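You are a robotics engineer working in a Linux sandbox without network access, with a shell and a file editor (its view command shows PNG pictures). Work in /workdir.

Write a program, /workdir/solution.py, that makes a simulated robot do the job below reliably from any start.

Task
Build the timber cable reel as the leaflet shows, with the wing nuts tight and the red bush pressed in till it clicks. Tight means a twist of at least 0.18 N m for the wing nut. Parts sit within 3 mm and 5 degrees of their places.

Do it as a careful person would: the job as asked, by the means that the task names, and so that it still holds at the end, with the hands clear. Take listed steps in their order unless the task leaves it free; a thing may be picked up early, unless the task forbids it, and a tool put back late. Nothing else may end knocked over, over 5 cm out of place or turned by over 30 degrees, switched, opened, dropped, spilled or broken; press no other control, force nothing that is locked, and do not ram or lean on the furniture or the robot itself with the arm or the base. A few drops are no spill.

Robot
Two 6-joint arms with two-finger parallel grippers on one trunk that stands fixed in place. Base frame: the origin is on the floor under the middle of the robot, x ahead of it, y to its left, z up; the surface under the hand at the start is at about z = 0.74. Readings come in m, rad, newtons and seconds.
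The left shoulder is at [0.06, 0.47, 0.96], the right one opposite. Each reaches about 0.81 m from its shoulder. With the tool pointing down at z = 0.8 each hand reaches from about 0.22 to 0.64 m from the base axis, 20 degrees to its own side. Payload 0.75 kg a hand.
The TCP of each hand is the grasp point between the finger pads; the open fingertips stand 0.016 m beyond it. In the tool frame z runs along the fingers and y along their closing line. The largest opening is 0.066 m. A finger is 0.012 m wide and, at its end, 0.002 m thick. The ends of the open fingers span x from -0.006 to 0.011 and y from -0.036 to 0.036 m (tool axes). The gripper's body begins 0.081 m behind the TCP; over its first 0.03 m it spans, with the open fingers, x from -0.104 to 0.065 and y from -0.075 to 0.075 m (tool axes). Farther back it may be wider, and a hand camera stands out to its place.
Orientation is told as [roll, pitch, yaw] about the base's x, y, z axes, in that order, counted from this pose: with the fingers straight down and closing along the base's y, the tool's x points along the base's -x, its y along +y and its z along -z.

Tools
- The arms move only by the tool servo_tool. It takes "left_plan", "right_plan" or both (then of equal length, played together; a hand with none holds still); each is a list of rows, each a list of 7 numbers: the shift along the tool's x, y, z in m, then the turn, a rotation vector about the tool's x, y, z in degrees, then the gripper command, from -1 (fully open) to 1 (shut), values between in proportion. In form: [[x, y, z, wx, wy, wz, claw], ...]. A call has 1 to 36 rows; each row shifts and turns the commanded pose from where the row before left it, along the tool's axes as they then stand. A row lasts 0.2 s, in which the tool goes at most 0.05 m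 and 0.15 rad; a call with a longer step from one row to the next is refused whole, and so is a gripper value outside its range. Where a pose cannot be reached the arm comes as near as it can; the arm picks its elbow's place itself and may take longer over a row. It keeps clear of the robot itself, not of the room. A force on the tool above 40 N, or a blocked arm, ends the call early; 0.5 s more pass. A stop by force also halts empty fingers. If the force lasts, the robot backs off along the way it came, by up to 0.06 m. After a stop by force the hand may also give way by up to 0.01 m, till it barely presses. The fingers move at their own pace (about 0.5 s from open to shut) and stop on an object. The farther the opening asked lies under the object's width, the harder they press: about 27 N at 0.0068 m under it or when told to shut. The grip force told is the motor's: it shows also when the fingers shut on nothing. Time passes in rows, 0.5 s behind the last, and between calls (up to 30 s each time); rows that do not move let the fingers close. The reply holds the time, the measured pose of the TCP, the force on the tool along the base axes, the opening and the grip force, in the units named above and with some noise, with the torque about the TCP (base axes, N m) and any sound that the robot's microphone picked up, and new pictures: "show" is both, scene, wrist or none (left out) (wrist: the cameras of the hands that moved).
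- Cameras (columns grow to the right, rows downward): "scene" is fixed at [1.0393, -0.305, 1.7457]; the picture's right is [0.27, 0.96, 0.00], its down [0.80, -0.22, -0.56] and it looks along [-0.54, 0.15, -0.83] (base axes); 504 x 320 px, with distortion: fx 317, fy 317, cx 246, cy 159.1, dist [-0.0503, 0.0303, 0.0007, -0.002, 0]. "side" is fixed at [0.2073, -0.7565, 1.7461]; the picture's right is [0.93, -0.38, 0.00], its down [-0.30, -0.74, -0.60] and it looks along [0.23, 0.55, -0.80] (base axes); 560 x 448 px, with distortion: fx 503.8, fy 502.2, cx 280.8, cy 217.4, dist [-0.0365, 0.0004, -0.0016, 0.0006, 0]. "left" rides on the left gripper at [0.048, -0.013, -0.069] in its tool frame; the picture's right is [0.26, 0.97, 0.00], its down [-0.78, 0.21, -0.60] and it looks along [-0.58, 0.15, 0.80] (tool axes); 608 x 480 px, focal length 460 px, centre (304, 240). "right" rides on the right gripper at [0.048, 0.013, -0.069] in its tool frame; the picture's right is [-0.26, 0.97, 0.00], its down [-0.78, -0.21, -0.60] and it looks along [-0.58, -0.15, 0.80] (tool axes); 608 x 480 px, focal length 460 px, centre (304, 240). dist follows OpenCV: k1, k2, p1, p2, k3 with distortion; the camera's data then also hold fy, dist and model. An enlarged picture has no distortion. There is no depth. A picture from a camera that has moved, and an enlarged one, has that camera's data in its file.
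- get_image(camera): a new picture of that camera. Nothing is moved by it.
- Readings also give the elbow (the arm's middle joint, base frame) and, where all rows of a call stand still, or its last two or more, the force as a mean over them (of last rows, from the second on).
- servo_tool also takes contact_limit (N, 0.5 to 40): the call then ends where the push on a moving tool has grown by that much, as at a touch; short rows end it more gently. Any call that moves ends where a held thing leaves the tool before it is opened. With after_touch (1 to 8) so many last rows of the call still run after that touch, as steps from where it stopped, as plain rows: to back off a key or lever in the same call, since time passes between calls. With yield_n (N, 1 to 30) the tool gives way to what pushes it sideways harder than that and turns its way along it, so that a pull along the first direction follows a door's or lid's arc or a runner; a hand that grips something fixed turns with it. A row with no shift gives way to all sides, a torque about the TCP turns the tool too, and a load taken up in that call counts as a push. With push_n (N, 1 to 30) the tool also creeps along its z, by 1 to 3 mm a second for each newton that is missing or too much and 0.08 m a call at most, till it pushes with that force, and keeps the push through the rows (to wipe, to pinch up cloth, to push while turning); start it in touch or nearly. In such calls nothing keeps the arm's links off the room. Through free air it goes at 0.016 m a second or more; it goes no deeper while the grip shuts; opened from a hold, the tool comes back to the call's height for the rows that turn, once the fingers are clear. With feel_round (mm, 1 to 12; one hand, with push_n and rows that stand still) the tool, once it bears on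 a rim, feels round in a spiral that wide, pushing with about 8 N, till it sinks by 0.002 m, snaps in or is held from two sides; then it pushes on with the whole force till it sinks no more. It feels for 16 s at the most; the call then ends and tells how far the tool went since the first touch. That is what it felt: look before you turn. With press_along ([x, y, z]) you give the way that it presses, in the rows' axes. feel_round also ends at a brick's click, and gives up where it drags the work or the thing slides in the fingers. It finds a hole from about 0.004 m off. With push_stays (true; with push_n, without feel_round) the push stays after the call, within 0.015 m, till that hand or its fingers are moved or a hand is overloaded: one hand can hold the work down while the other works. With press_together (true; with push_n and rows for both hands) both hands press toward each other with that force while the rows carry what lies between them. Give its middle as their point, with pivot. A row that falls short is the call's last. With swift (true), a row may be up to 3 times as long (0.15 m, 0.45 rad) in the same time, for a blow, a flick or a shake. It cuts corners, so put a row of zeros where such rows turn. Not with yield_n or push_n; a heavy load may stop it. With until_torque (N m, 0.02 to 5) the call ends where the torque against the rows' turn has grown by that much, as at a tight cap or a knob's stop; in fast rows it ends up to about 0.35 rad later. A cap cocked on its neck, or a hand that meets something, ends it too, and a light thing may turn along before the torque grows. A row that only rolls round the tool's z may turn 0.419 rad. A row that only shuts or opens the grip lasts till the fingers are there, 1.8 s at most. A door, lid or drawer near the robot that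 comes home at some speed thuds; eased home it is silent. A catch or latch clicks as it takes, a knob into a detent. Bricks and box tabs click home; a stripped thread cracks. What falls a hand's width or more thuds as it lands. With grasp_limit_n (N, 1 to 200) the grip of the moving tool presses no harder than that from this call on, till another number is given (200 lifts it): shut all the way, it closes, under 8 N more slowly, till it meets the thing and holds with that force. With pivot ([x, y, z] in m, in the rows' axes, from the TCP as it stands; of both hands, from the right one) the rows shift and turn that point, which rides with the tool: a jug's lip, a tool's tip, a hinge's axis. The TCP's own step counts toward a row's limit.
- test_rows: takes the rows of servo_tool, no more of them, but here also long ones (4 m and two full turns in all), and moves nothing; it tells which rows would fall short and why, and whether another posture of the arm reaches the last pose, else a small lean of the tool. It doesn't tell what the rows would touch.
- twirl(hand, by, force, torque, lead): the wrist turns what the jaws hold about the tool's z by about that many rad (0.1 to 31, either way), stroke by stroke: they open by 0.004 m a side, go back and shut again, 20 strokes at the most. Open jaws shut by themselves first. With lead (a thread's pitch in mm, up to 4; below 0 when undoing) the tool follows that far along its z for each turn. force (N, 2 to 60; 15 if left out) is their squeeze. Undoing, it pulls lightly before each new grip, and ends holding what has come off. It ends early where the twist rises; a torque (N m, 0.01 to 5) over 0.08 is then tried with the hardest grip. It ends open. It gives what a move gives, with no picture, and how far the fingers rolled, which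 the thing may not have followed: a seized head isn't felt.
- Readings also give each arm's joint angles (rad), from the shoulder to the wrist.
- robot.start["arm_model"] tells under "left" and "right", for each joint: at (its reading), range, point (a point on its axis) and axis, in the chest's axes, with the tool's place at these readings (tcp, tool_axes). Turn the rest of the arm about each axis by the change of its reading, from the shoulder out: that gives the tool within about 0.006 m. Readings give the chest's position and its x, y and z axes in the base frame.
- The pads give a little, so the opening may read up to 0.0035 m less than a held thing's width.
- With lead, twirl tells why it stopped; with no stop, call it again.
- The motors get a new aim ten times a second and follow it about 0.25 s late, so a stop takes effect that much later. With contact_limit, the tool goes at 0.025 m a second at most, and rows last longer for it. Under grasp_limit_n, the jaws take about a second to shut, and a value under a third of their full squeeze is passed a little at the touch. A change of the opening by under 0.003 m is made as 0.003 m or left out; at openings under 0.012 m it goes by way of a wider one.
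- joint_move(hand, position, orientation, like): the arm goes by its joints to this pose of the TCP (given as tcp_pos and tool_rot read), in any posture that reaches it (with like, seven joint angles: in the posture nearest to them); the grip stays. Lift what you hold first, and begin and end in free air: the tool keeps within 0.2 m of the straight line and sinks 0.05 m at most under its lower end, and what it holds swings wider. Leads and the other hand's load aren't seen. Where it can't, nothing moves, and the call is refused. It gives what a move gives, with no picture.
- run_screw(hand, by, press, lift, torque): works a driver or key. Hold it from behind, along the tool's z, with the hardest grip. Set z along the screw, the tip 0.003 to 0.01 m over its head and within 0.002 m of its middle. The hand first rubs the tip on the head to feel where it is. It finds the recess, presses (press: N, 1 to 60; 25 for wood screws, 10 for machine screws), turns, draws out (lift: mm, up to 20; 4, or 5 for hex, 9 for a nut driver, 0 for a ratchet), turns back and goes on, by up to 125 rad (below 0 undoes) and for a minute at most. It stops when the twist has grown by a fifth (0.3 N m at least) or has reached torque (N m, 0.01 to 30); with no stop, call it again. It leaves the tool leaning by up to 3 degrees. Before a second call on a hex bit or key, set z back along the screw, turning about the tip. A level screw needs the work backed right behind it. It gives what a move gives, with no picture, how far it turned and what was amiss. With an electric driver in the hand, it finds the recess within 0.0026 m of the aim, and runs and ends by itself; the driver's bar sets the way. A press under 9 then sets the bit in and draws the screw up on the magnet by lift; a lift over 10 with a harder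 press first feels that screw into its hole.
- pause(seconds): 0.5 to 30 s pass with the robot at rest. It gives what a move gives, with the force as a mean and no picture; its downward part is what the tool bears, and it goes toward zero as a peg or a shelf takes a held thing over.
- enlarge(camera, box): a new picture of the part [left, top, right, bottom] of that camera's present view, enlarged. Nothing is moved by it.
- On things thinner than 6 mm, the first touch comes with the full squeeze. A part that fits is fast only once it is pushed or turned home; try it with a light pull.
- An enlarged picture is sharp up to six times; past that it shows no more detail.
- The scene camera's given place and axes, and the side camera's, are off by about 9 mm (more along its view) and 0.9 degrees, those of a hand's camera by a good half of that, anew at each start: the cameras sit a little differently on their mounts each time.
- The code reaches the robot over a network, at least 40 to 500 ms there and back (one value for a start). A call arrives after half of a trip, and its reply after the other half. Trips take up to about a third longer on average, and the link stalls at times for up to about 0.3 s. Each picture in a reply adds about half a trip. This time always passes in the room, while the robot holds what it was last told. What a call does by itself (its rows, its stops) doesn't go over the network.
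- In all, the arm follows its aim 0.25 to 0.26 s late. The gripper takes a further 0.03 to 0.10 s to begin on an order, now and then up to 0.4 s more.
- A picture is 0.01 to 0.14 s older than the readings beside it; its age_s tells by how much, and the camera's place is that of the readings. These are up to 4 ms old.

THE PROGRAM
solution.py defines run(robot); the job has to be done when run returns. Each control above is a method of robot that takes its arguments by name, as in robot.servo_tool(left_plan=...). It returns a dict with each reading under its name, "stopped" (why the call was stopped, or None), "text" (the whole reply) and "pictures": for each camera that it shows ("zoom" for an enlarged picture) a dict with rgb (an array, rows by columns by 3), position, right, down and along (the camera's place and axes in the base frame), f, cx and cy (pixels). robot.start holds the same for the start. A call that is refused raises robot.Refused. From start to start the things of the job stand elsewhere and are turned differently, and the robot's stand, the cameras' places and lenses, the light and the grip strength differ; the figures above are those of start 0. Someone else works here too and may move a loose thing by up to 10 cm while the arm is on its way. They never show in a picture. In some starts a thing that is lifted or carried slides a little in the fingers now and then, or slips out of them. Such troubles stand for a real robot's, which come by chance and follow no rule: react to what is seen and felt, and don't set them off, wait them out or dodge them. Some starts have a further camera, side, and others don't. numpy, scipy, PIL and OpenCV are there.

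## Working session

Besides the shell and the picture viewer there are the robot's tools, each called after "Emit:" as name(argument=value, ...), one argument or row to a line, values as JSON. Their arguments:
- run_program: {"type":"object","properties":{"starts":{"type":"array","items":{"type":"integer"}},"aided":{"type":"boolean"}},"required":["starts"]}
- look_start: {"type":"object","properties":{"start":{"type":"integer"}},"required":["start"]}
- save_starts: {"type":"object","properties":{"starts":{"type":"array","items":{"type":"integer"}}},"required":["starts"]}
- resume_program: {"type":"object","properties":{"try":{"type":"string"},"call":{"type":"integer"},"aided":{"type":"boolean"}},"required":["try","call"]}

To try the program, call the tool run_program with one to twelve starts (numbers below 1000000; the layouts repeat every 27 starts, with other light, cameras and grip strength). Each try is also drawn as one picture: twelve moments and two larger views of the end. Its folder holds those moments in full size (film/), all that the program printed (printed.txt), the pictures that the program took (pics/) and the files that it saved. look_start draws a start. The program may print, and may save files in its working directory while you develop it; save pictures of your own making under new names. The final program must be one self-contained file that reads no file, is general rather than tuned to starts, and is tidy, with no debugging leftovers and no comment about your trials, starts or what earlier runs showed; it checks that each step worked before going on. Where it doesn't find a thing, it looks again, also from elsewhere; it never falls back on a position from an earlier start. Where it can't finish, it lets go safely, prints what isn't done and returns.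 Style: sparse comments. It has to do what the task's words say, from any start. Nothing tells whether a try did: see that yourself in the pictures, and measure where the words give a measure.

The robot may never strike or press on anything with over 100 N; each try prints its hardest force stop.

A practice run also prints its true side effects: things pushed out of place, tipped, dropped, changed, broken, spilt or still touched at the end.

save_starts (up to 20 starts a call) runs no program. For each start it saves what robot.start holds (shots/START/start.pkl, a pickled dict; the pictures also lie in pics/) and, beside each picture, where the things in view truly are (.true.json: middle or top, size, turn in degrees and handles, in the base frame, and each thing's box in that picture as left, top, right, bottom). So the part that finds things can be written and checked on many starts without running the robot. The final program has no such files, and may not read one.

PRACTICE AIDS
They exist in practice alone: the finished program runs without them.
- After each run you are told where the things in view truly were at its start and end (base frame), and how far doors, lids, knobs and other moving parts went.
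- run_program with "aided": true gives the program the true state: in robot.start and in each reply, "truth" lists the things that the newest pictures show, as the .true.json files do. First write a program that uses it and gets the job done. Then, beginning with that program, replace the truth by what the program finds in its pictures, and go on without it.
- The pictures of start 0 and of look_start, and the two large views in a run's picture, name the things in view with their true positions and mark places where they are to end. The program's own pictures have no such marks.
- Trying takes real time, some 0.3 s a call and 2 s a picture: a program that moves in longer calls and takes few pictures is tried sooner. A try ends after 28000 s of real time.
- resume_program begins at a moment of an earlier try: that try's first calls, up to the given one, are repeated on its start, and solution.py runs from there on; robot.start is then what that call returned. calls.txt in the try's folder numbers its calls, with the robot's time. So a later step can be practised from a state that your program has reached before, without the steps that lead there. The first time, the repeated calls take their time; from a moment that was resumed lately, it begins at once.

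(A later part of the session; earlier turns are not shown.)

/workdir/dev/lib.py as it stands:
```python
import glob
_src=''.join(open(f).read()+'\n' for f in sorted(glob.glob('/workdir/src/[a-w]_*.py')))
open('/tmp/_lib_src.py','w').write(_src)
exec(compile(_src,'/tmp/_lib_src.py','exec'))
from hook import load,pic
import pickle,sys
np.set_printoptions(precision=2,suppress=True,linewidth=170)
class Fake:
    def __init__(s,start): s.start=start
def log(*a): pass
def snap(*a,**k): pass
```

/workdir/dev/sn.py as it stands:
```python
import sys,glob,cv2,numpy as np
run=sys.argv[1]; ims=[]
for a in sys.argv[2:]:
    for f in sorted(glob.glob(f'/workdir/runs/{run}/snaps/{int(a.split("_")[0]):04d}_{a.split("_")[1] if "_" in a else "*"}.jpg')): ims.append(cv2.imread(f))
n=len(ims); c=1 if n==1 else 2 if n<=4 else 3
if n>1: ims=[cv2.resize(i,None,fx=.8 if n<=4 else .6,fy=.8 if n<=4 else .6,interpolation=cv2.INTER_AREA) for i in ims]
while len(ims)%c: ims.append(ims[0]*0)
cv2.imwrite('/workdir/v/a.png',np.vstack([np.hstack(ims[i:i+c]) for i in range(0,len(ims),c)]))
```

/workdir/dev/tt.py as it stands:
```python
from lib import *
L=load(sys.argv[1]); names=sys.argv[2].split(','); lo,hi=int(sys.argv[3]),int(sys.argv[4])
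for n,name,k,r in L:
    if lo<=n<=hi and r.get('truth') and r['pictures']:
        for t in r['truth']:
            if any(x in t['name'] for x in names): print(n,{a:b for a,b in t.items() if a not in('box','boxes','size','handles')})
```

```bash
cd /workdir; show(){ echo "== $1"; awk -v a=$2 -v b=$3 '$1>=a && $1<=b' keep/027_start$1/dbg.txt | cut -c1-150; }; show 57 90 110; show 58 62 76; show 60 50 60; show 61 198 206; show 67 184 194; show 69 390 396; show 65 455 482
```

```text
== 57
90 236   held [0.9, 0.9, 0.9, 0.9, 0.32] 87 [ 0.2 -0.   0.2  2.  -2.   0. ]
90 236   reel 0.93 167 [ 0.3  0.1 -0.1 -1.2 -2.8  1.1]
91 237   settle 0 [-0.4  0.1  0.   5.   5.6  0.1] 5.6
92 238   dip 0.0 -0.3
93 240   insert True [ 0.9  0.9 -0.6  7.2 -2.2  8.6]
96 244   reel 0.93 279 [-0.2  0.1 -0.3 -0.8 -3.2  0.3]
96 244   see tube 0.95 122 [-0.  -0.1 -0.1 -1.9  6.6 -0. ]
96 244   sits tube [ 0.3  0.  -0.  -1.9  6.6 -0. ]
96 244 === step 1 cpu 45 pics 44
96 244 fetch stave inf
96 244 shift stave [('right', 5.56), ('left', 2.07)]
96 244 pick left stave [538.   54.8 746. ] tilt 15 q [-0.8  1.1  0.6  0.3  1.3  2.3]
98 254   see stave 0.92 92 [ 0.6  0.1  2.3  4.1 -0.4 13.7]
100 257   settle 1 [-0.1  0.5 -0.  -1.7 -1.6 -4.4] 0.1
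105 261   settle 4 [  1.6  -1.    6.9 -10.9 -17.1   0.7] -6.8
105 261 TROUBLE Trouble('the fingers do not get round the stave')
107 264 === step 1 cpu 46 pics 45
107 264 fetch stave inf
107 264 shift stave [('left', 1.75)]
107 264 pick left stave [537.8 106.9 746. ] tilt 15 q [-0.7  0.9  1.   0.3  1.1  2.4]
108 266   see stave 0.93 128 [-0.4 -0.2  1.9  2.4  1.5  3.3]
== 58
62 216   settle 2 [ 1.1  0.   0.6 -2.2  2.5  1.3] -0.6
64 219   touch 3.0 [-0.4 -0.   0.7 -1.8 -0.7 -3.2]
66 222 === step 0 cpu 41 pics 49
66 222 site 1.1774200647115043 [ 0.4 -0.2  0.7]
66 222 shift bush [('right', 0.39)]
66 222 pick right bush [ 453.4 -280.8  740. ] tilt 0 q [ 0.4  0.6  1.7  0.   0.8 -2.2]
68 232   see bush 0.05 94 [ 3.6  8.2  4.9 -0.1  0.1 -0. ]
69 234   see bush 0.07 97 [-11.5  20.7   0.7   0.3  -0.1   0. ]
69 234 TROUBLE Lost('the bush was lost from sight')
70 240   supported 0.0 0.0
70 240   found bush 0.83 [ 474.  -231.2  747.3] 0 True
70 240 === step 0 cpu 42 pics 52
70 240 site 1.1774200647115043 [ 0.4 -0.2  0.7]
70 240 shift bush [('right', 0.19)]
70 240 pick right bush [ 474.  -231.2  740. ] tilt 15 q [ 0.6  0.6  1.7 -0.2  0.6  0.8]
71 243   see bush 0.94 96 [-1.4  0.1  1.7 -0.   1.4 -0. ]
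73 246   settle 1 [-0.9 -0.4  1.1  2.   3.8  2.7] -1.1
74 247   settle 0 [-0.7 -0.5 -0.3  1.  -0.3  4.3] 0.3
75 248   grip 35.7 32.7 [ 0.7  0.5  0.3 -1.   0.3 -4.3]
76 250 set right [ 436. -626.  740.] q [-0.5  0.5  2.   0.4  0.5 -1.4]
== 60
52 169   settle 2 [-0.5  1.   1.   2.3  1.3  0.8] -1.0
53 170   grip 25.1 33.0 [ 0.5 -1.  -1.  -2.3 -1.3 -0.8]
54 172   width 0.0
54 172 TROUBLE Lost('the tube was lost from sight')
57 178   supported 0.0 0.0
57 178   found tube 0.68 [ 541.7 -166.6  797. ] 0 True
57 178 === step 0 cpu 38 pics 39
57 178 fetch tube 0.0
57 178 pick right tube [ 541.7 -166.6  740. ] tilt 0 q [ 0.6  0.9  0.8 -0.   1.4  0. ]
58 182   see tube 0.83 126 [-0.7 -0.3  0.1  0.7  3.9  0. ]
60 184   settle 1 [-0.   0.1  2.9  3.3 -4.8  2. ] -2.9
== 61
199 407   settle 1 [ 1.   0.7 -0.7  6.2  4.3 -1. ] 0.7
200 408   settle 0 [ 1.1 -0.1 -0.9  4.1 -3.3  0.1] 0.8
201 409   grip 15.2 30.6 [-1.   0.2  0.8 -4.1  3.3 -0.1]
202 411   width 0.0
202 411 TROUBLE Lost('the stave was lost from sight')
205 416   supported 0.0 0.0
205 416   found stave 0.73 [280.  -46.3 790. ] 0 True
205 416   supported 0.016000000000000014 0.008
205 416   found stave 0.3 [450.5 108.8 798. ] 0 True
205 416 === step 4 cpu 49 pics 60
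205 416 fetch stave 0.59
205 416 pick right stave [280.  -46.3 740. ] tilt 15 q [1.1 0.8 1.2 0.  1.4 0.3]
206 420   see stave 0.98 59 [-0.7 -0.3  2.3  0.2 -1.4  3.9]
== 67
184 441   reel 0.93 191 [ -0.3  -1.1   0.    1.5  -0.4 -11.6]
184 441   see stave 0.25 102 [ -1.6  -3.    4.   -6.2   0.1 197.6]
185 444   reel 0.9 255 [ -0.6  -1.1  -0.1   1.7   2.9 -12.9]
185 444   see stave 0.39 85 [-2.8 -1.7 -3.6  3.6  6.5 82.5]
186 450   reel 0.91 150 [ -0.8  -1.   -0.3   0.8  -0.2 -11. ]
186 450   see stave 0.2 155 [   2.1   -1.8    6.2   -1.7   -0.3 -158.4]
187 454   reel 0.95 423 [ -0.   -0.   -0.1   2.4  -0.3 -10.7]
187 454 TROUBLE Lost('the stave was lost from sight')
188 456   supported 0.007000000000000006 0.016
188 456   found stave 0.3 [ 445.9 -159.4  806. ] 0 True
189 462   supported 0.0 0.016
189 462   found stave 0.54 [ 417.  -221.1  806. ] 0 False
189 462   supported 0.016000000000000014 0.016
189 462   found stave 0.32 [ 375.7 -231.8  806. ] 0 False
190 468   supported 0.016000000000000014 0.016
190 468   found stave 0.6 [ 415.3 -217.3  806. ] 0 False
190 468   supported 0.007000000000000006 0.016
190 468   found stave 0.32 [ 378.5 -231.9  806. ] 0 False
192 478   supported 0.007000000000000006 0.016
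192 478   found stave 0.49 [ 446.7 -161.6  806. ] 0 True
192 478   supported 0.016000000000000014 0.016
192 478   found stave 0.44 [ 364.8 -232.3  806. ] 0 False
192 478   supported 0.016000000000000014 0.016
192 478   found stave 0.39 [ 416.3 -221.2  806. ] 0 False
192 478 === step 3 cpu 59 pics 65
192 478 fetch stave 0.56
192 478 pick right stave [ 446.7 -161.6  756. ] tilt 15 q [ 0.7  0.8  1.1 -0.1  1.5 -0.7]
193 484   see stave 0.74 55 [ -2.6  -1.7  -9.1  -0.2   1.  -59.4]
== 69
391 760   settle 3 [ 0.6 -1.3 -1.3 -1.2 -7.8  3.4] 1.3
392 762   grip 15.2 29.5 [-0.5  1.3  1.3  1.2  7.8 -3.4]
393 764   width 0.0
393 764 TROUBLE Lost('the stave was lost from sight')
== 65
455 828   reel 0.99 98 [ 0.3 -0.   0.8 -1.4 -2.4 -2.6]
455 828   see stave 0.93 59 [-0.3  0.5  1.8 -0.7  1.9  2.7]
455 828   sits stave [-0.1  0.6  0.4 -0.7  1.9  2.7]
455 828 === step 9 cpu 61 pics 95
456 832   reel 0.95 244 [-0.  -0.   0.2 -0.1 -1.7 -1.6]
457 834   reel 0.95 231 [-0.2  0.3  0.1  0.6 -1.3  2.1]
457 834   see tube 0.88 124 [-0.7 -0.3  2.  -1.3  2.7 -0. ]
457 834   sits tube [-0.2 -0.1  0.5 -1.3  2.7 -0. ]
457 834   reel 0.95 231 [-0.2  0.3  0.1  0.6 -1.3  2.1]
457 834   see stave 0.97 88 [-0.6 -0.3 -3.   0.8  2.2 -5.5]
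457 834   sits stave [-0.7  0.1 -0.7  0.8  2.2 -5.5]
457 834   reel 0.95 231 [-0.2  0.3  0.1  0.6 -1.3  2.1]
457 834   see stave 0.9 96 [ -2.1  -0.4   0.6   2.5   8.5 -29.6]
457 834   sits stave [ -1.5  -0.6   0.2   2.5   8.5 -29.6]
457 834   reel 0.95 231 [-0.2  0.3  0.1  0.6 -1.3  2.1]
457 834   see stave 0.93 98 [ 1.3 -1.4 -1.8  0.6 -7.1  3.7]
457 834   sits stave [ 0.4 -1.4 -0.5  0.6 -7.1  3.7]
457 834   reel 0.95 231 [-0.2  0.3  0.1  0.6 -1.3  2.1]
457 834   see stave 0.89 104 [ 1.3  0.7 -0.3  0.7 -7.2  2.2]
457 834   sits stave [ 0.9  0.7 -0.1  0.7 -7.2  2.2]
457 834   reel 0.95 231 [-0.2  0.3  0.1  0.6 -1.3  2.1]
457 834   see stave 0.9 102 [-0.3  1.  -0.3  3.4  7.5  7.3]
457 834   sits stave [-0.   0.7 -0.1  3.4  7.5  7.3]
457 834   reel 0.95 231 [-0.2  0.3  0.1  0.6 -1.3  2.1]
457 834   see stave 0.83 100 [  2.    2.4  -3.4   5.   -1.6 -12.2]
457 834   sits stave [  1.6   1.3  -0.9   5.   -1.6 -12.2]
457 834   reel 0.95 231 [-0.2  0.3  0.1  0.6 -1.3  2.1]
457 834   see stave 0.9 80 [ 0.1  0.9 -5.2  0.2  0.2 -1. ]
457 834   sits stave [ 0.2  0.2 -1.2  0.2  0.2 -1. ]
457 834   reel 0.95 231 [-0.2  0.3  0.1  0.6 -1.3  2.1]
457 834   see stave 1.0 64 [-0.   0.8 -1.9 -0.8  1.9 -0.8]
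457 834   sits stave [ 0.1  0.9 -0.4 -0.8  1.9 -0.8]
457 834 fetch upper flange 0.01
457 834 pick right upper flange [ 591.2 -525.9  740. ] tilt 0 q [-0.1  0.9  1.1  0.   1.1 -0.2]
458 838   see upper flange 0.06 174 [  -1.3   -8.9    4.5   -0.     2.8 -661.2]
459 840   see upper flange 0.19 157 [ 24.4  26.2  -0.9   1.    2.3 471.9]
459 840 TROUBLE Lost('the upper flange was lost from sight')
460 842   supported 0.0 0.0
460 842   found upper flange 0.66 [ 627.5 -478.   755.8] 0 True
460 842 === step 9 cpu 65 pics 100
461 847   reel 0.19 234 [ 1.4  2.8 -0.4 -1.  -2.6  0.2]
462 850   reel 0.15 240 [-1.3  3.2  1.1  1.6 -5.5  9.5]
463 854   reel 0.25 262 [ 1.4  0.5  2.2  0.1 -0.8  4.5]
465 862   reel 0.94 237 [ 0.1 -0.   0.3 -3.3 -0.6  3.5]
467 870   reel 0.93 251 [-0.3  0.7 -0.1  0.8 -1.2 -1.8]
467 870   see tube 0.9 125 [-0.6 -0.2  1.2 -1.1  3.5  0. ]
467 870   sits tube [-0.2 -0.1  0.3 -1.1  3.5  0. ]
467 870   reel 0.93 251 [-0.3  0.7 -0.1  0.8 -1.2 -1.8]
467 870   see stave 1.0 95 [-0.1 -0.5 -3.8  1.7  0.8 -8.4]
467 870   sits stave [-0.4 -0.  -0.9  1.7  0.8 -8.4]
467 870   reel 0.93 251 [-0.3  0.7 -0.1  0.8 -1.2 -1.8]
467 870   see stave 0.92 96 [ -1.6  -0.5  -0.3   3.    9.2 -28.2]
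467 870   sits stave [ -1.3  -0.6  -0.1   3.    9.2 -28.2]
467 870   reel 0.93 251 [-0.3  0.7 -0.1  0.8 -1.2 -1.8]
467 870   see stave 0.92 98 [ 1.1 -1.7 -1.  -2.  -9.4  0.8]
467 870   sits stave [ 0.3 -1.5 -0.3 -2.  -9.4  0.8]
467 870   reel 0.93 251 [-0.3  0.7 -0.1  0.8 -1.2 -1.8]
467 870   see stave 0.81 137 [ 2.9  1.1 -4.1  1.5 -0.7 -3.6]
467 870   sits stave [ 1.4  0.5 -1.1  1.5 -0.7 -3.6]
467 870   reel 0.93 251 [-0.3  0.7 -0.1  0.8 -1.2 -1.8]
467 870   see stave 0.9 103 [-0.   1.   0.   5.5  4.1  4.6]
467 870   sits stave [0.2 0.7 0.  5.5 4.1 4.6]
467 870   reel 0.93 251 [-0.3  0.7 -0.1  0.8 -1.2 -1.8]
467 870   see stave 0.83 99 [  1.9   0.1   1.   -6.4  -2.1 -16.6]
467 870   sits stave [  1.9   0.6   0.3  -6.4  -2.1 -16.6]
467 870   reel 0.93 251 [-0.3  0.7 -0.1  0.8 -1.2 -1.8]
467 870   see stave 0.97 80 [ 0.1  0.4 -2.9  0.1  1.5 -1.6]
467 870   sits stave [ 0.2 -0.  -0.7  0.1  1.5 -1.6]
467 870   reel 0.93 251 [-0.3  0.7 -0.1  0.8 -1.2 -1.8]
467 870   see stave 0.98 49 [ 0.5 -0.   3.1 -0.1 -0.5 -2.4]
467 870   sits stave [ 0.4 -0.1  0.7 -0.1 -0.5 -2.4]
467 870 fetch upper flange 0.01
467 870 pick right upper flange [ 627.5 -478.   740. ] tilt 0 q [-0.   1.   0.9  0.   1.2 -0.1]
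468 874   see upper flange 0.98 172 [-0.1 -0.1 -0.2  0.4 -3.9  1.4]
472 878   settle 3 [-1.   0.7 -0.7 11.7  5.1 -3.6] 0.7
475 881   settle 2 [  0.7   0.1  -0.1   3.9 -11.5   3.3] 0.1
476 883   grip 39.7 33.1 [-0.6 -0.1  0.1 -3.9 11.5 -3.3]
478 886 TROUBLE Trouble('the right arm was stopped on its way')
478 886 set right [ 558. -460.  740.] q [ 0.   0.8  1.4  0.   1.  -0. ]
479 889   held [0.96, 0.96, 0.96, 0.34, 0.95] 120 [ 0.1 -0.1 -0.1 -0.5 -1.3 -5.3]
480 890   settle 0 [-0.9  1.   0.1 -2.3  6.   1.2] -0.1
```

```bash
cd /workdir; show(){ echo "== $1"; awk -v a=$2 -v b=$3 '$1>=a && $1<=b' keep/027_start$1/dbg.txt | cut -c1-150; }; show 67 160 184; show 67 193 215;  show 58 284 330 | grep -v "settle\|dip"; cd dev; python3 sn.py 027_start67 172 184_see 185_see 186_see 193
```

```text
== 67
160 402   grip 15.1 32.8 [-0.1 -0.4 -1.3  1.7 -4.4  2.7]
162 409   held [0.82, 0.56, 0.45, 0.63, 0.63] 169 [ 0.5 -0.4 -0.8 -6.2  0.4  1.3]
162 409   reel 1.0 45 [-0.3 -0.6 -0.2  3.5  2.3  2.7]
168 416   settle 5 [ 0.3 -0.6  0.  -2.4  6.5  7.1] 7.1
171 420   dip 8.0 2.5
172 422   insert True [ 0.4  4.3  4.6  7.  -9.2  0.6]
174 424   held [0.58, 0.62, 0.63, 0.55, 0.49] 168 [-0.3 -0.4  0.9 -4.6  1.7 -9.9]
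174 424   reel 0.93 37 [-1.4 -1.6  0.2  4.   3.1 -9.1]
176 428   settle 1 [ 0.4 -0.6  0.  -1.3  1.3 -1.8] 3.3
179 431   dip 8.0 1.3
180 433   insert True [  0.3   6.9   3.1   7.6 -10.4   2.4]
183 438   reel 0.76 124 [ -0.8  -1.   -0.1   0.4   1.1 -11.8]
183 438   see stave 0.34 86 [ -3.9   2.1  -4.6   3.6  13.3 158. ]
184 441   reel 0.93 191 [ -0.3  -1.1   0.    1.5  -0.4 -11.6]
184 441   see stave 0.25 102 [ -1.6  -3.    4.   -6.2   0.1 197.6]
== 67
193 484   see stave 0.74 55 [ -2.6  -1.7  -9.1  -0.2   1.  -59.4]
197 490   settle 3 [-0.1 -0.6 -1.8 -5.6 -2.5  2.8] 1.8
202 495   settle 4 [ 0.2  0.5  0.4 11.  -4.4  1.6] -0.4
203 497   grip 15.4 33.3 [ -0.2  -0.4  -0.4 -11.    4.4  -1.6]
205 502   held [0.36, 0.35, 0.24, 0.24, 0.42] 169 [ 0.   0.1 -1.  -0.1 -0.6 -1.8]
205 502   reel 0.93 25 [ -3.   -0.3  -0.3   2.2   0.6 -11. ]
212 512   settle 6 [-1.6  1.8  0.   1.4  1.3  4.4] 5.2
215 515   dip 8.0 5.5
215 515   insert False [  4.2  -7.5   8.5  -8.    2.  -11.9]
== 58
287 633   insert False [  2.8  -0.4  10.5  10.5   0.1 -17.2]
289 636   held [0.56, 0.65, 0.75, 0.56, 0.71] 165 [-0.  -0.2 -0.1 -3.   4.2 -2. ]
289 636   reel 0.91 84 [ 0.  -0.4  0.2 -1.  -0.2  0.1]
299 647   insert False [ -4.7   3.2   8.5  -3.1   3.1 -21.6]
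301 650   held [0.7, 0.78, 0.52, 0.77, 0.54] 162 [-0.  -0.1  0.4  3.  -0.7  2.8]
301 650   reel 0.97 61 [ -3.9  -6.3   0.5  -1.    1.4 -11.7]
305 655   insert False [  6.1  -2.   12.5  11.7  -6.4 -21.6]
307 658   held [0.74, 0.61, 0.72, 0.5, 0.72] 164 [-0.4 -0.2 -0.1  9.5 -5.7 -0.3]
307 658   reel 0.98 68 [ 0.3 -0.3  0.1 -1.4 -0.4  1.4]
312 664   insert True [ 0.9  1.3  3.8  5.6 -3.1 -2.1]
314 667   held [0.71, 0.73, 0.73, 0.63, 0.36] 165 [ 0.1  0.   0.5 -3.   0.2 -0.5]
314 667   reel 1.0 65 [-2.3 -1.1  0.5 -3.2  0.6  9.6]
314 667 TROUBLE Trouble('the stave does not go in')
314 667 set right [ 508. -672.  740.] q [-0.4  0.8  1.1  0.   1.5  0. ]
315 674   held [0.75, 0.75, 0.77, 0.8, 0.7] 163 [-0.   0.   0.1 -2.1 -1.1 -1.3]
320 680   touch 3.0 [ 0.5 -2.3  3.6  2.3 -8.9 -1.2]
322 683 === step 4 cpu 56 pics 85
322 683 fetch stave 0.58
322 683 pick right stave [ 508.9 -674.2  740. ] tilt 15 q [-0.4  0.8  1.   0.   1.5  0. ]
323 684   see stave 0.97 61 [-0.8  0.8  2.1  1.5 -3.3 19.5]
328 691   grip 15.2 32.2 [ 0.5  0.9 -0.1 -1.  -2.8  1.5]
330 698   held [0.75, 0.74, 0.74, 0.66, 0.67] 158 [-0.8  0.4  0.6  9.4 -4.5  3.4]
330 698   reel 0.98 62 [ 0.3  0.2  0.5 -0.2  0.2  1.2]
```

View /workdir/v/a.png

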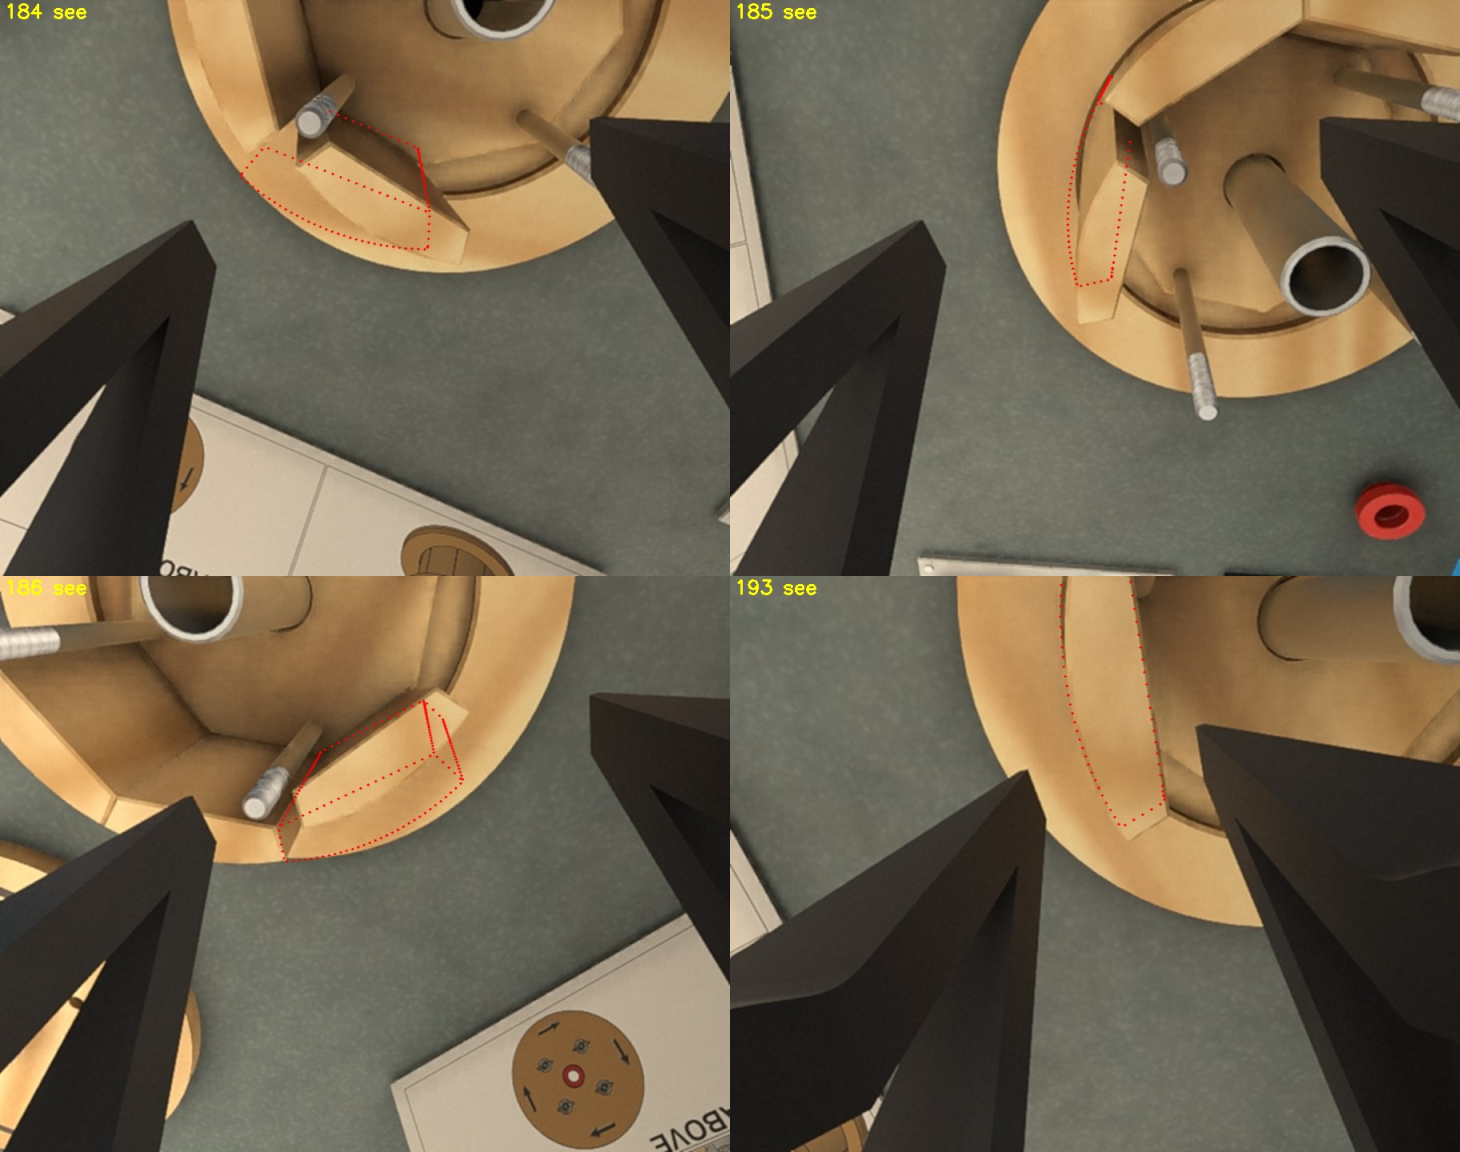

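```bash
cd /workdir/dev; python3 sn.py 027_start67 162 174; python3 tt.py 027_start67 stave 155 186 | cut -c1-200; cat ../src/c_vision.py
```

```text
162 {'name': 'stave', 'centre': [0.371, -0.226, 0.797], 'yaw': -99.0, 'tilt': 0, 'foot_top_z': [0.747, 0.847]}
162 {'name': 'stave', 'centre': [0.425, -0.212, 0.797], 'yaw': -54.0, 'tilt': 0, 'foot_top_z': [0.747, 0.847]}
162 {'name': 'stave', 'centre': [0.435, 0.261, 0.796], 'yaw': -90.0, 'tilt': 0, 'foot_top_z': [0.746, 0.846]}
162 {'name': 'stave', 'centre': [0.435, 0.313, 0.796], 'yaw': -90.0, 'tilt': 0, 'foot_top_z': [0.746, 0.846]}
162 {'name': 'stave', 'centre': [0.467, -0.166, 0.818], 'yaw': -9.0, 'tilt': 1, 'foot_top_z': [0.768, 0.869]}
162 {'name': 'stave', 'centre': [0.53, 0.209, 0.796], 'yaw': -90.0, 'tilt': 0, 'foot_top_z': [0.746, 0.846]}
162 {'name': 'stave', 'centre': [0.53, 0.261, 0.796], 'yaw': -90.0, 'tilt': 0, 'foot_top_z': [0.746, 0.846]}
162 {'name': 'stave', 'centre': [0.53, 0.313, 0.796], 'yaw': -90.0, 'tilt': 0, 'foot_top_z': [0.746, 0.846]}
174 {'name': 'stave', 'centre': [0.368, -0.228, 0.797], 'yaw': -99.0, 'tilt': 0, 'foot_top_z': [0.747, 0.847]}
174 {'name': 'stave', 'centre': [0.421, -0.216, 0.797], 'yaw': -55.0, 'tilt': 0, 'foot_top_z': [0.747, 0.847]}
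174 {'name': 'stave', 'centre': [0.435, 0.261, 0.796], 'yaw': -90.0, 'tilt': 0, 'foot_top_z': [0.746, 0.846]}
174 {'name': 'stave', 'centre': [0.435, 0.313, 0.796], 'yaw': -90.0, 'tilt': 0, 'foot_top_z': [0.746, 0.846]}
174 {'name': 'stave', 'centre': [0.467, -0.174, 0.82], 'yaw': -9.0, 'tilt': 4, 'foot_top_z': [0.768, 0.872]}
174 {'name': 'stave', 'centre': [0.53, 0.209, 0.796], 'yaw': -90.0, 'tilt': 0, 'foot_top_z': [0.746, 0.846]}
174 {'name': 'stave', 'centre': [0.53, 0.261, 0.796], 'yaw': -90.0, 'tilt': 0, 'foot_top_z': [0.746, 0.846]}
174 {'name': 'stave', 'centre': [0.53, 0.313, 0.796], 'yaw': -90.0, 'tilt': 0, 'foot_top_z': [0.746, 0.846]}
183 {'name': 'stave', 'centre': [0.367, -0.229, 0.797], 'yaw': -100.0, 'tilt': 0, 'foot_top_z': [0.747, 0.847]}
183 {'name': 'stave', 'centre': [0.42, -0.217, 0.797], 'yaw': -56.0, 'tilt': 0, 'foot_top_z': [0.747, 0.847]}
183 {'name': 'stave', 'centre': [0.435, 0.261, 0.796], 'yaw': -90.0, 'tilt': 0, 'foot_top_z': [0.746, 0.846]}
183 {'name': 'stave', 'centre': [0.435, 0.313, 0.796], 'yaw': -90.0, 'tilt': 0, 'foot_top_z': [0.746, 0.846]}
183 {'name': 'stave', 'centre': [0.447, -0.165, 0.8], 'yaw': -10.0, 'tilt': 9, 'foot_top_z': [0.746, 0.854]}
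183 {'name': 'stave', 'centre': [0.53, 0.209, 0.796], 'yaw': -90.0, 'tilt': 0, 'foot_top_z': [0.746, 0.846]}
183 {'name': 'stave', 'centre': [0.53, 0.261, 0.796], 'yaw': -90.0, 'tilt': 0, 'foot_top_z': [0.746, 0.846]}
183 {'name': 'stave', 'centre': [0.53, 0.313, 0.796], 'yaw': -90.0, 'tilt': 0, 'foot_top_z': [0.746, 0.846]}
184 {'name': 'stave', 'centre': [0.367, -0.229, 0.797], 'yaw': -100.0, 'tilt': 0, 'foot_top_z': [0.747, 0.847]}
184 {'name': 'stave', 'centre': [0.42, -0.217, 0.797], 'yaw': -56.0, 'tilt': 0, 'foot_top_z': [0.747, 0.847]}
184 {'name': 'stave', 'centre': [0.435, 0.261, 0.796], 'yaw': -90.0, 'tilt': 0, 'foot_top_z': [0.746, 0.846]}
184 {'name': 'stave', 'centre': [0.435, 0.313, 0.796], 'yaw': -90.0, 'tilt': 0, 'foot_top_z': [0.746, 0.846]}
184 {'name': 'stave', 'centre': [0.447, -0.165, 0.8], 'yaw': -10.0, 'tilt': 9, 'foot_top_z': [0.746, 0.854]}
184 {'name': 'stave', 'centre': [0.53, 0.209, 0.796], 'yaw': -90.0, 'tilt': 0, 'foot_top_z': [0.746, 0.846]}
184 {'name': 'stave', 'centre': [0.53, 0.261, 0.796], 'yaw': -90.0, 'tilt': 0, 'foot_top_z': [0.746, 0.846]}
184 {'name': 'stave', 'centre': [0.53, 0.313, 0.796], 'yaw': -90.0, 'tilt': 0, 'foot_top_z': [0.746, 0.846]}
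185 {'name': 'stave', 'centre': [0.367, -0.229, 0.797], 'yaw': -100.0, 'tilt': 0, 'foot_top_z': [0.747, 0.847]}
185 {'name': 'stave', 'centre': [0.42, -0.217, 0.797], 'yaw': -56.0, 'tilt': 0, 'foot_top_z': [0.747, 0.847]}
185 {'name': 'stave', 'centre': [0.435, 0.261, 0.796], 'yaw': -90.0, 'tilt': 0, 'foot_top_z': [0.746, 0.846]}
185 {'name': 'stave', 'centre': [0.435, 0.313, 0.796], 'yaw': -90.0, 'tilt': 0, 'foot_top_z': [0.746, 0.846]}
185 {'name': 'stave', 'centre': [0.447, -0.165, 0.8], 'yaw': -10.0, 'tilt': 9, 'foot_top_z': [0.746, 0.854]}
185 {'name': 'stave', 'centre': [0.53, 0.209, 0.796], 'yaw': -90.0, 'tilt': 0, 'foot_top_z': [0.746, 0.846]}
185 {'name': 'stave', 'centre': [0.53, 0.261, 0.796], 'yaw': -90.0, 'tilt': 0, 'foot_top_z': [0.746, 0.846]}
185 {'name': 'stave', 'centre': [0.53, 0.313, 0.796], 'yaw': -90.0, 'tilt': 0, 'foot_top_z': [0.746, 0.846]}
186 {'name': 'stave', 'centre': [0.367, -0.229, 0.797], 'yaw': -100.0, 'tilt': 0, 'foot_top_z': [0.747, 0.847]}
186 {'name': 'stave', 'centre': [0.42, -0.217, 0.797], 'yaw': -56.0, 'tilt': 0, 'foot_top_z': [0.747, 0.847]}
186 {'name': 'stave', 'centre': [0.435, 0.261, 0.796], 'yaw': -90.0, 'tilt': 0, 'foot_top_z': [0.746, 0.846]}
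186 {'name': 'stave', 'centre': [0.435, 0.313, 0.796], 'yaw': -90.0, 'tilt': 0, 'foot_top_z': [0.746, 0.846]}
186 {'name': 'stave', 'centre': [0.447, -0.165, 0.8], 'yaw': -10.0, 'tilt': 9, 'foot_top_z': [0.746, 0.854]}
186 {'name': 'stave', 'centre': [0.53, 0.209, 0.796], 'yaw': -90.0, 'tilt': 0, 'foot_top_z': [0.746, 0.846]}
186 {'name': 'stave', 'centre': [0.53, 0.261, 0.796], 'yaw': -90.0, 'tilt': 0, 'foot_top_z': [0.746, 0.846]}
186 {'name': 'stave', 'centre': [0.53, 0.313, 0.796], 'yaw': -90.0, 'tilt': 0, 'foot_top_z': [0.746, 0.846]}


# ---------------------------------------------------------------- seeing

class Shape:
    """A part as edge samples, round sides and convex solids, in its own frame."""

    def __init__(self, step):
        self.step, self.points, self.along = step, np.zeros((0, 3)), np.zeros((0, 3))
        self.facing, self.rounds, self.solids, self.hulls = np.zeros((0, 3)), [], [], []

    def add(self, points, along, facing=None):
        """With facing (outward, upward), the samples show only from that side."""
        self.points, self.along = np.vstack([self.points, points]), np.vstack([self.along, along])
        self.facing = np.vstack([self.facing, facing[0] * np.cross(along, Z) + facing[1] * Z if facing else 0 * along])
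        return self

    def line(self, a, b, step=None, facing=None):
        a, b = np.array(a, float), np.array(b, float)
        n = int(norm(b - a) / (step or self.step)) + 1
        return self.add(a + (b - a) * ((np.arange(n) + 0.5) / n)[:, None], np.tile(unit(b - a), (n, 1)), facing)

    def loop(self, corners, step=None, facing=None):
        for a, b in zip(corners, np.roll(corners, -1, 0)):
            self.line(a, b, step, facing)
        return self

    def ring(self, r, z, centre=(0, 0, 0), step=None, facing=None):
        points = polygon(r, z, max(10, int(2 * np.pi * r / (step or self.step))))
        return self.add(points + centre, unit(np.cross(Z, points)), facing)

    def solid(self, corners):
        planes = np.unique(np.round(ConvexHull(corners).equations, 7), axis=0)
        middle = np.mean(corners, axis=0)
        self.solids.append((planes, middle, np.linalg.norm(corners - middle, axis=1).max()))
        return self.bulk(corners)

    def bulk(self, corners):
        """A convex piece that is in the hand's way but hides no edges."""
        self.hulls.append(np.asarray(corners))
        return self

    def drum(self, r, low, high, centre=(0, 0, 0), sides=True):
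        if sides:
            self.rounds.append((r, low, high, np.array(centre, float)))
        return self.solid(cylinder(r, low, high) + centre)

    def edges(self, eye):
        """The samples that the part itself does not hide from eye."""
        front = ((eye - self.points) * self.facing).sum(1) >= 0
        points, along = [self.points[front]], [self.along[front]]
        for r, low, high, centre in self.rounds:
            span = norm((eye - centre)[:2])
            if span > 1.2 * r:
                n = int((high - low) / self.step) + 2
                heights = np.outer(low + (high - low) * (np.arange(n) + 0.5) / n, Z)
                for side in (-1, 1):
                    points.append(centre + r * heading(bearing(eye - centre) + side * np.arccos(r / span)) + heights)
                    along.append(np.tile(Z, (n, 1)))
        points, along = np.vstack(points), np.vstack(along)
        seen = ~self.hides(eye, points, -0.15 * MM)
        return points[seen], along[seen]

    def hides(self, eye, points, margin):
        hidden, rays = np.zeros(len(points), bool), points - eye
        directions = unit(rays)
        for planes, middle, radius in self.solids:
            near = np.flatnonzero((directions @ (middle - eye)) ** 2 > norm(middle - eye) ** 2 - (radius + 0.003) ** 2)
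            if len(near):
                slope = rays[near] @ planes[:, :3].T + 1e-12
                t = (margin - planes[:, 3] - planes[:, :3] @ eye) / slope
                enter, leave = np.where(slope < 0, t, 0).max(1), np.where(slope > 0, t, 1).min(1)
                hidden[near] |= enter < np.minimum(leave, 1)
        return hidden


def polygon(r, z, n, phase=0.0):
    a = phase + np.arange(n) * 2 * np.pi / n
    return np.stack([r * np.cos(a), r * np.sin(a), np.full(n, z)], 1)


def cylinder(r, low, high):
    return np.vstack([polygon(r, z, 24 if r < 0.05 else 48) for z in (low, high)])


def box(xs, ys, zs):
    return np.array([(x, y, z) for x in xs for y in ys for z in zs]) * MM


def sample(image, uv):
    flat_uv = np.asarray(uv, np.float32).reshape(-1, 2)
    n = len(flat_uv)
    grid = np.vstack([flat_uv, np.zeros((1024 - n % 1024, 2), np.float32)]).reshape(-1, 1024, 2)
    values = cv2.remap(image, grid, None, cv2.INTER_LINEAR, borderMode=cv2.BORDER_REPLICATE)
    return values.reshape((-1,) + image.shape[2:])[:n].reshape(np.shape(uv)[:-1] + image.shape[2:])


def blur(image, sigma):
    return cv2.GaussianBlur(image.astype(np.float32), (0, 0), sigma)


class View:
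    """A picture with the pose of its camera."""

    def __init__(self, picture, arm=None):
        self.rgb, self.f, self.arm, self.wide = picture['rgb'], picture['f'], arm, False
        self.centre = np.array([picture['cx'], picture['cy']]) - 0.5
        self.size = np.array(self.rgb.shape[1::-1])
        self.open, self.grains, self.hues = self.inside(), {}, {}
        if arm is None:
            self.camera = camera_pose(picture)
            K = np.array([[self.f, 0, self.centre[0]], [0, self.f, self.centre[1]], [0, 0, 1]])
            lens = K.copy()
            lens[1, 1] = picture.get('fy', self.f)
            self.rgb = cv2.undistort(self.rgb, lens, np.array(picture.get('dist', np.zeros(5))), None, K)
        else:
            self.q, self.load, self.width = arm.q, arm.load, arm.width
            self.refresh()

    def inside(self):
        return np.pad(np.ones(self.size[::-1] - 6, np.float32), 3)

    def soft(self):
        return blur(np.sqrt(self.rgb.astype(np.float32)), 0.7)

    def shed(self):
        """Frees the memory of what can be worked out again."""
        vars(self).pop('soft', None)
        self.grains, self.hues = {}, {}

    def refresh(self):
        """Places the camera by the arm's newest calibration, and masks the fingers."""
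        self.tool = self.arm.true(self.q, self.load)
        self.camera = self.tool @ self.arm.mount()
        mask = np.zeros(self.rgb.shape[:2], np.uint8)
        for corners in fingers(FINGER_SHADE, self.width):
            cv2.fillConvexPoly(mask, cv2.convexHull(self.project(put(self.tool, corners)).astype(np.int32)), 1)
        self.open = self.inside() * (1 - cv2.dilate(mask, np.ones((self.arm.doubt,) * 2, np.uint8)))

    @property
    def eye(self):
        return at(self.camera)

    def project(self, points):
        p = (points - self.eye) @ self.camera[:3, :3]
        return p[..., :2] / np.maximum(p[..., 2:], 0.004) * self.f + self.centre

    def ray(self, uv):
        d = (np.asarray(uv, float) - self.centre) / self.f
        return np.concatenate([d, np.ones(d.shape[:-1] + (1,))], -1) @ self.camera[:3, :3].T

    def on_level(self, uv, z):
        d = self.ray(uv)
        return self.eye + d * ((z - self.eye[2]) / np.minimum(d[..., 2:], -1e-3))

    def shows(self, points, others=()):
        points = np.asarray(points, float)
        seen = sample(self.open, np.clip(self.project(points), -5, 2000)) > 0.5
        for shape, T in others:
            seen &= ~shape.hides(put(inv(T), self.eye), put(inv(T), points.reshape(-1, 3)), 0.7 * MM).reshape(seen.shape)
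        return seen

    def edges(self, shape, T, others=()):
        """The part's edge samples that this picture should show."""
        points, along = shape.edges(put(inv(T), self.eye))
        seen = self.shows(put(T, points), others)
        return points[seen], along[seen]

    def across(self, points, along):
        uv = self.project(points)
        t = unit(self.project(points + along * 1e-4) - uv)
        return uv, np.stack([t[..., 1], -t[..., 0]], -1)

    def search(self, uv, normals, reach):
        """Offset and strength of the best edge along each normal."""
        step = 0.5 if reach < 8 else 1.0
        offsets = np.arange(-reach - 2 * step, reach + 2.01 * step, step)
        spots = uv[:, None] + offsets[:, None] * normals[:, None]
        side = 1.2 * np.stack([-normals[:, 1], normals[:, 0]], 1)[:, None]
        profile = sample(self.soft, np.stack([spots - side, spots, spots + side])).mean(0)
        g = np.linalg.norm(profile[:, 2:] - profile[:, :-2], axis=2) / (2 * step)
        offsets = offsets[2:-2]
        peaks = (g[:, 1:-1] >= g[:, 2:]) & (g[:, 1:-1] > g[:, :-2])
        score = peaks * np.minimum(g[:, 1:-1], 1.2) * np.exp(-0.5 * (offsets / (0.8 * reach)) ** 2)
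        best, rows = score.argmax(1), np.arange(len(uv))
        a, b, c = g[rows, best], g[rows, best + 1], g[rows, best + 2]
        fine = np.clip(0.5 * (a - c) / np.minimum(a - 2 * b + c, -1e-6), -1, 1)
        return offsets[best] + fine * step, b * (score.max(1) > 0)

    def grain(self, sigma):
        """Edge directions with their angle doubled, strong and faint edges weighing nearly alike."""
        if sigma not in self.grains:
            soft = blur(self.soft, 0.7)
            gx, gy = (cv2.Sobel(soft, cv2.CV_32F, *d, scale=0.125) for d in ((1, 0), (0, 1)))
            field = np.stack([(gx * gx - gy * gy).sum(2), 2 * (gx * gy).sum(2)], -1)
            field *= (self.open / (np.linalg.norm(field, axis=2) + 0.025))[..., None]
            self.grains[sigma] = blur(field, sigma) * max(1.0, sigma / 1.5) ** 0.5
        return self.grains[sigma]

    def scan(self, shape, T, shifts, sigma, others=(), most=150):
        """Summed agreement of the part's edges with the picture at each shift, and their number."""
        points, along = shape.edges(put(inv(T), self.eye))
        points, along = put(T, points), along @ T[:3, :3].T
        keep = np.ones(len(points), bool)
        for other, U in others:
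            keep &= ~other.hides(put(inv(U), self.eye), put(inv(U), points), 0.0)
        stride = keep.sum() // most + 1
        points, along = points[keep][::stride], along[keep][::stride]
        if not len(points):
            return np.zeros(len(shifts)), np.zeros(len(shifts))
        n = self.across(points, along)[1]
        wanted = np.stack([n[:, 0] ** 2 - n[:, 1] ** 2, 2 * n[:, 0] * n[:, 1]], 1)
        uv = np.clip(self.project(points + shifts[:, None]), -5, 2000)
        seen = sample(self.open, uv)
        return ((sample(self.grain(sigma), uv) * wanted).sum(2) * seen).sum(1), seen.sum(1) + 0.15 * len(points)

    def hue(self, name):
        """Where the picture has the colour of wood or of brightly lit wood, or is red or blue."""
        if not self.hues:
            r, g, b = np.moveaxis(blur(self.rgb, 1.0), 2, 0)
            total = r + g + b + 30
            self.hues = {'wood': ((r - b) / total > np.where(r > 215, 0.085, 0.12)) & (g > 0.56 * r) & (g > 1.15 * b),
                         'pale': (r > 160) & (r > 1.15 * b) & (g > 1.14 * b),
                         'red': ((r - g) / total > 0.24) & (g - b < 0.25 * (r - g)),
                         'blue': ((b - r) / total > 0.17) & ((b - g) / total > 0.11)}
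        return self.hues[name] * self.open


class Fit:
    """A part's pose found from its edges: T, how many samples were in view and the share that agree."""

    def __init__(self, views, shape, T, spread, reaches=(6, 3, 2), others=(), axes=None, prior=None, pivot=(0, 0, 0),
                 blunt=1):
        prior = T if prior is None else prior
        about = np.block([[np.eye(3), -skew(prior[:3, :3] @ pivot)], [np.zeros((3, 3)), np.eye(3)]])
        weigh = np.diag(1 / np.array(spread)) @ np.kron(np.eye(2), np.eye(3) if axes is None else axes.T)
        middle, weighed = pose(pivot), weigh @ about
        self.seen, self.share = 0, 0.0
        for reach in reaches:
            pairs = []
            for view in views:
                points, along = view.edges(shape, T, others)
                if len(points):
                    uv, normals = view.across(put(T, points), along @ T[:3, :3].T)
                    offset, strength = view.search(uv, normals, reach)
                    trust = strength ** 4 / (strength ** 4 + 0.2 ** 4)
                    pairs.append((view, points, uv + offset[:, None] * normals, normals, trust))
            if not pairs:
                break
            trust = np.concatenate([pair[4] for pair in pairs])
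            for scale in (reach / 2, reach / 4, max(reach / 6, 0.45)):
                J, miss = (np.concatenate(part) for part in zip(*[self.linearise(T, *pair[:4]) for pair in pairs]))
                weights = trust / (1 + (miss / scale) ** 2) ** 2 / max(scale, 0.7 * blunt) ** 2
                pull = J.T @ (weights * miss) + weighed.T @ weigh @ gap(prior @ middle, T @ middle)
                T = nudge(T, np.linalg.solve(J.T @ (J * weights[:, None]) + weighed.T @ weighed, pull))
            self.seen = len(miss)
            self.share = float(np.mean(trust * (np.abs(miss) < 1.0)))
        self.T = T

    @staticmethod
    def linearise(T, view, points, found, normals):
        points = put(T, points)
        p = (points - view.eye) @ view.camera[:3, :3]
        xy = p[:, :2] / p[:, 2:]
        g = np.c_[normals, -(normals * xy).sum(1)] * (view.f / p[:, 2:]) @ view.camera[:3, :3].T
        return np.c_[g, np.cross(points - at(T), g)], ((found - xy * view.f - view.centre) * normals).sum(1)


def ranged(T, prior, point, eye, spread, axes=np.eye(3)):
    """T slid along the line of sight toward the prior, since size tells the range only roughly."""
    sight, off = unit(put(T, point) - eye), put(T, point) - put(prior, point)
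    a, b = sight @ axes / spread, off @ axes / spread
    return moved(T, sight * np.clip(-(a @ b) / (a @ a + (2.2 * MM) ** -2), -4 * MM, 4 * MM))


def square(reach, step):
    side = np.arange(-round(reach / step), round(reach / step) + 1) * step
    return np.stack(np.broadcast_arrays(side[:, None], side, 0.0), -1).reshape(-1, 3)


def best_pose(views, shape, poses, shifts, sigma, others=()):
    """The score and pose, of all poses under all shifts, whose edges agree best with the pictures."""
    best = -1.0, poses[0]
    for T in poses:
        total, count = np.sum([view.scan(shape, T, shifts, sigma, others) for view in views], axis=0)
        score = total / np.maximum(count, 1)
        if score.max() > best[0]:
            best = float(score.max()), moved(T, shifts[score.argmax()])
    return best
```

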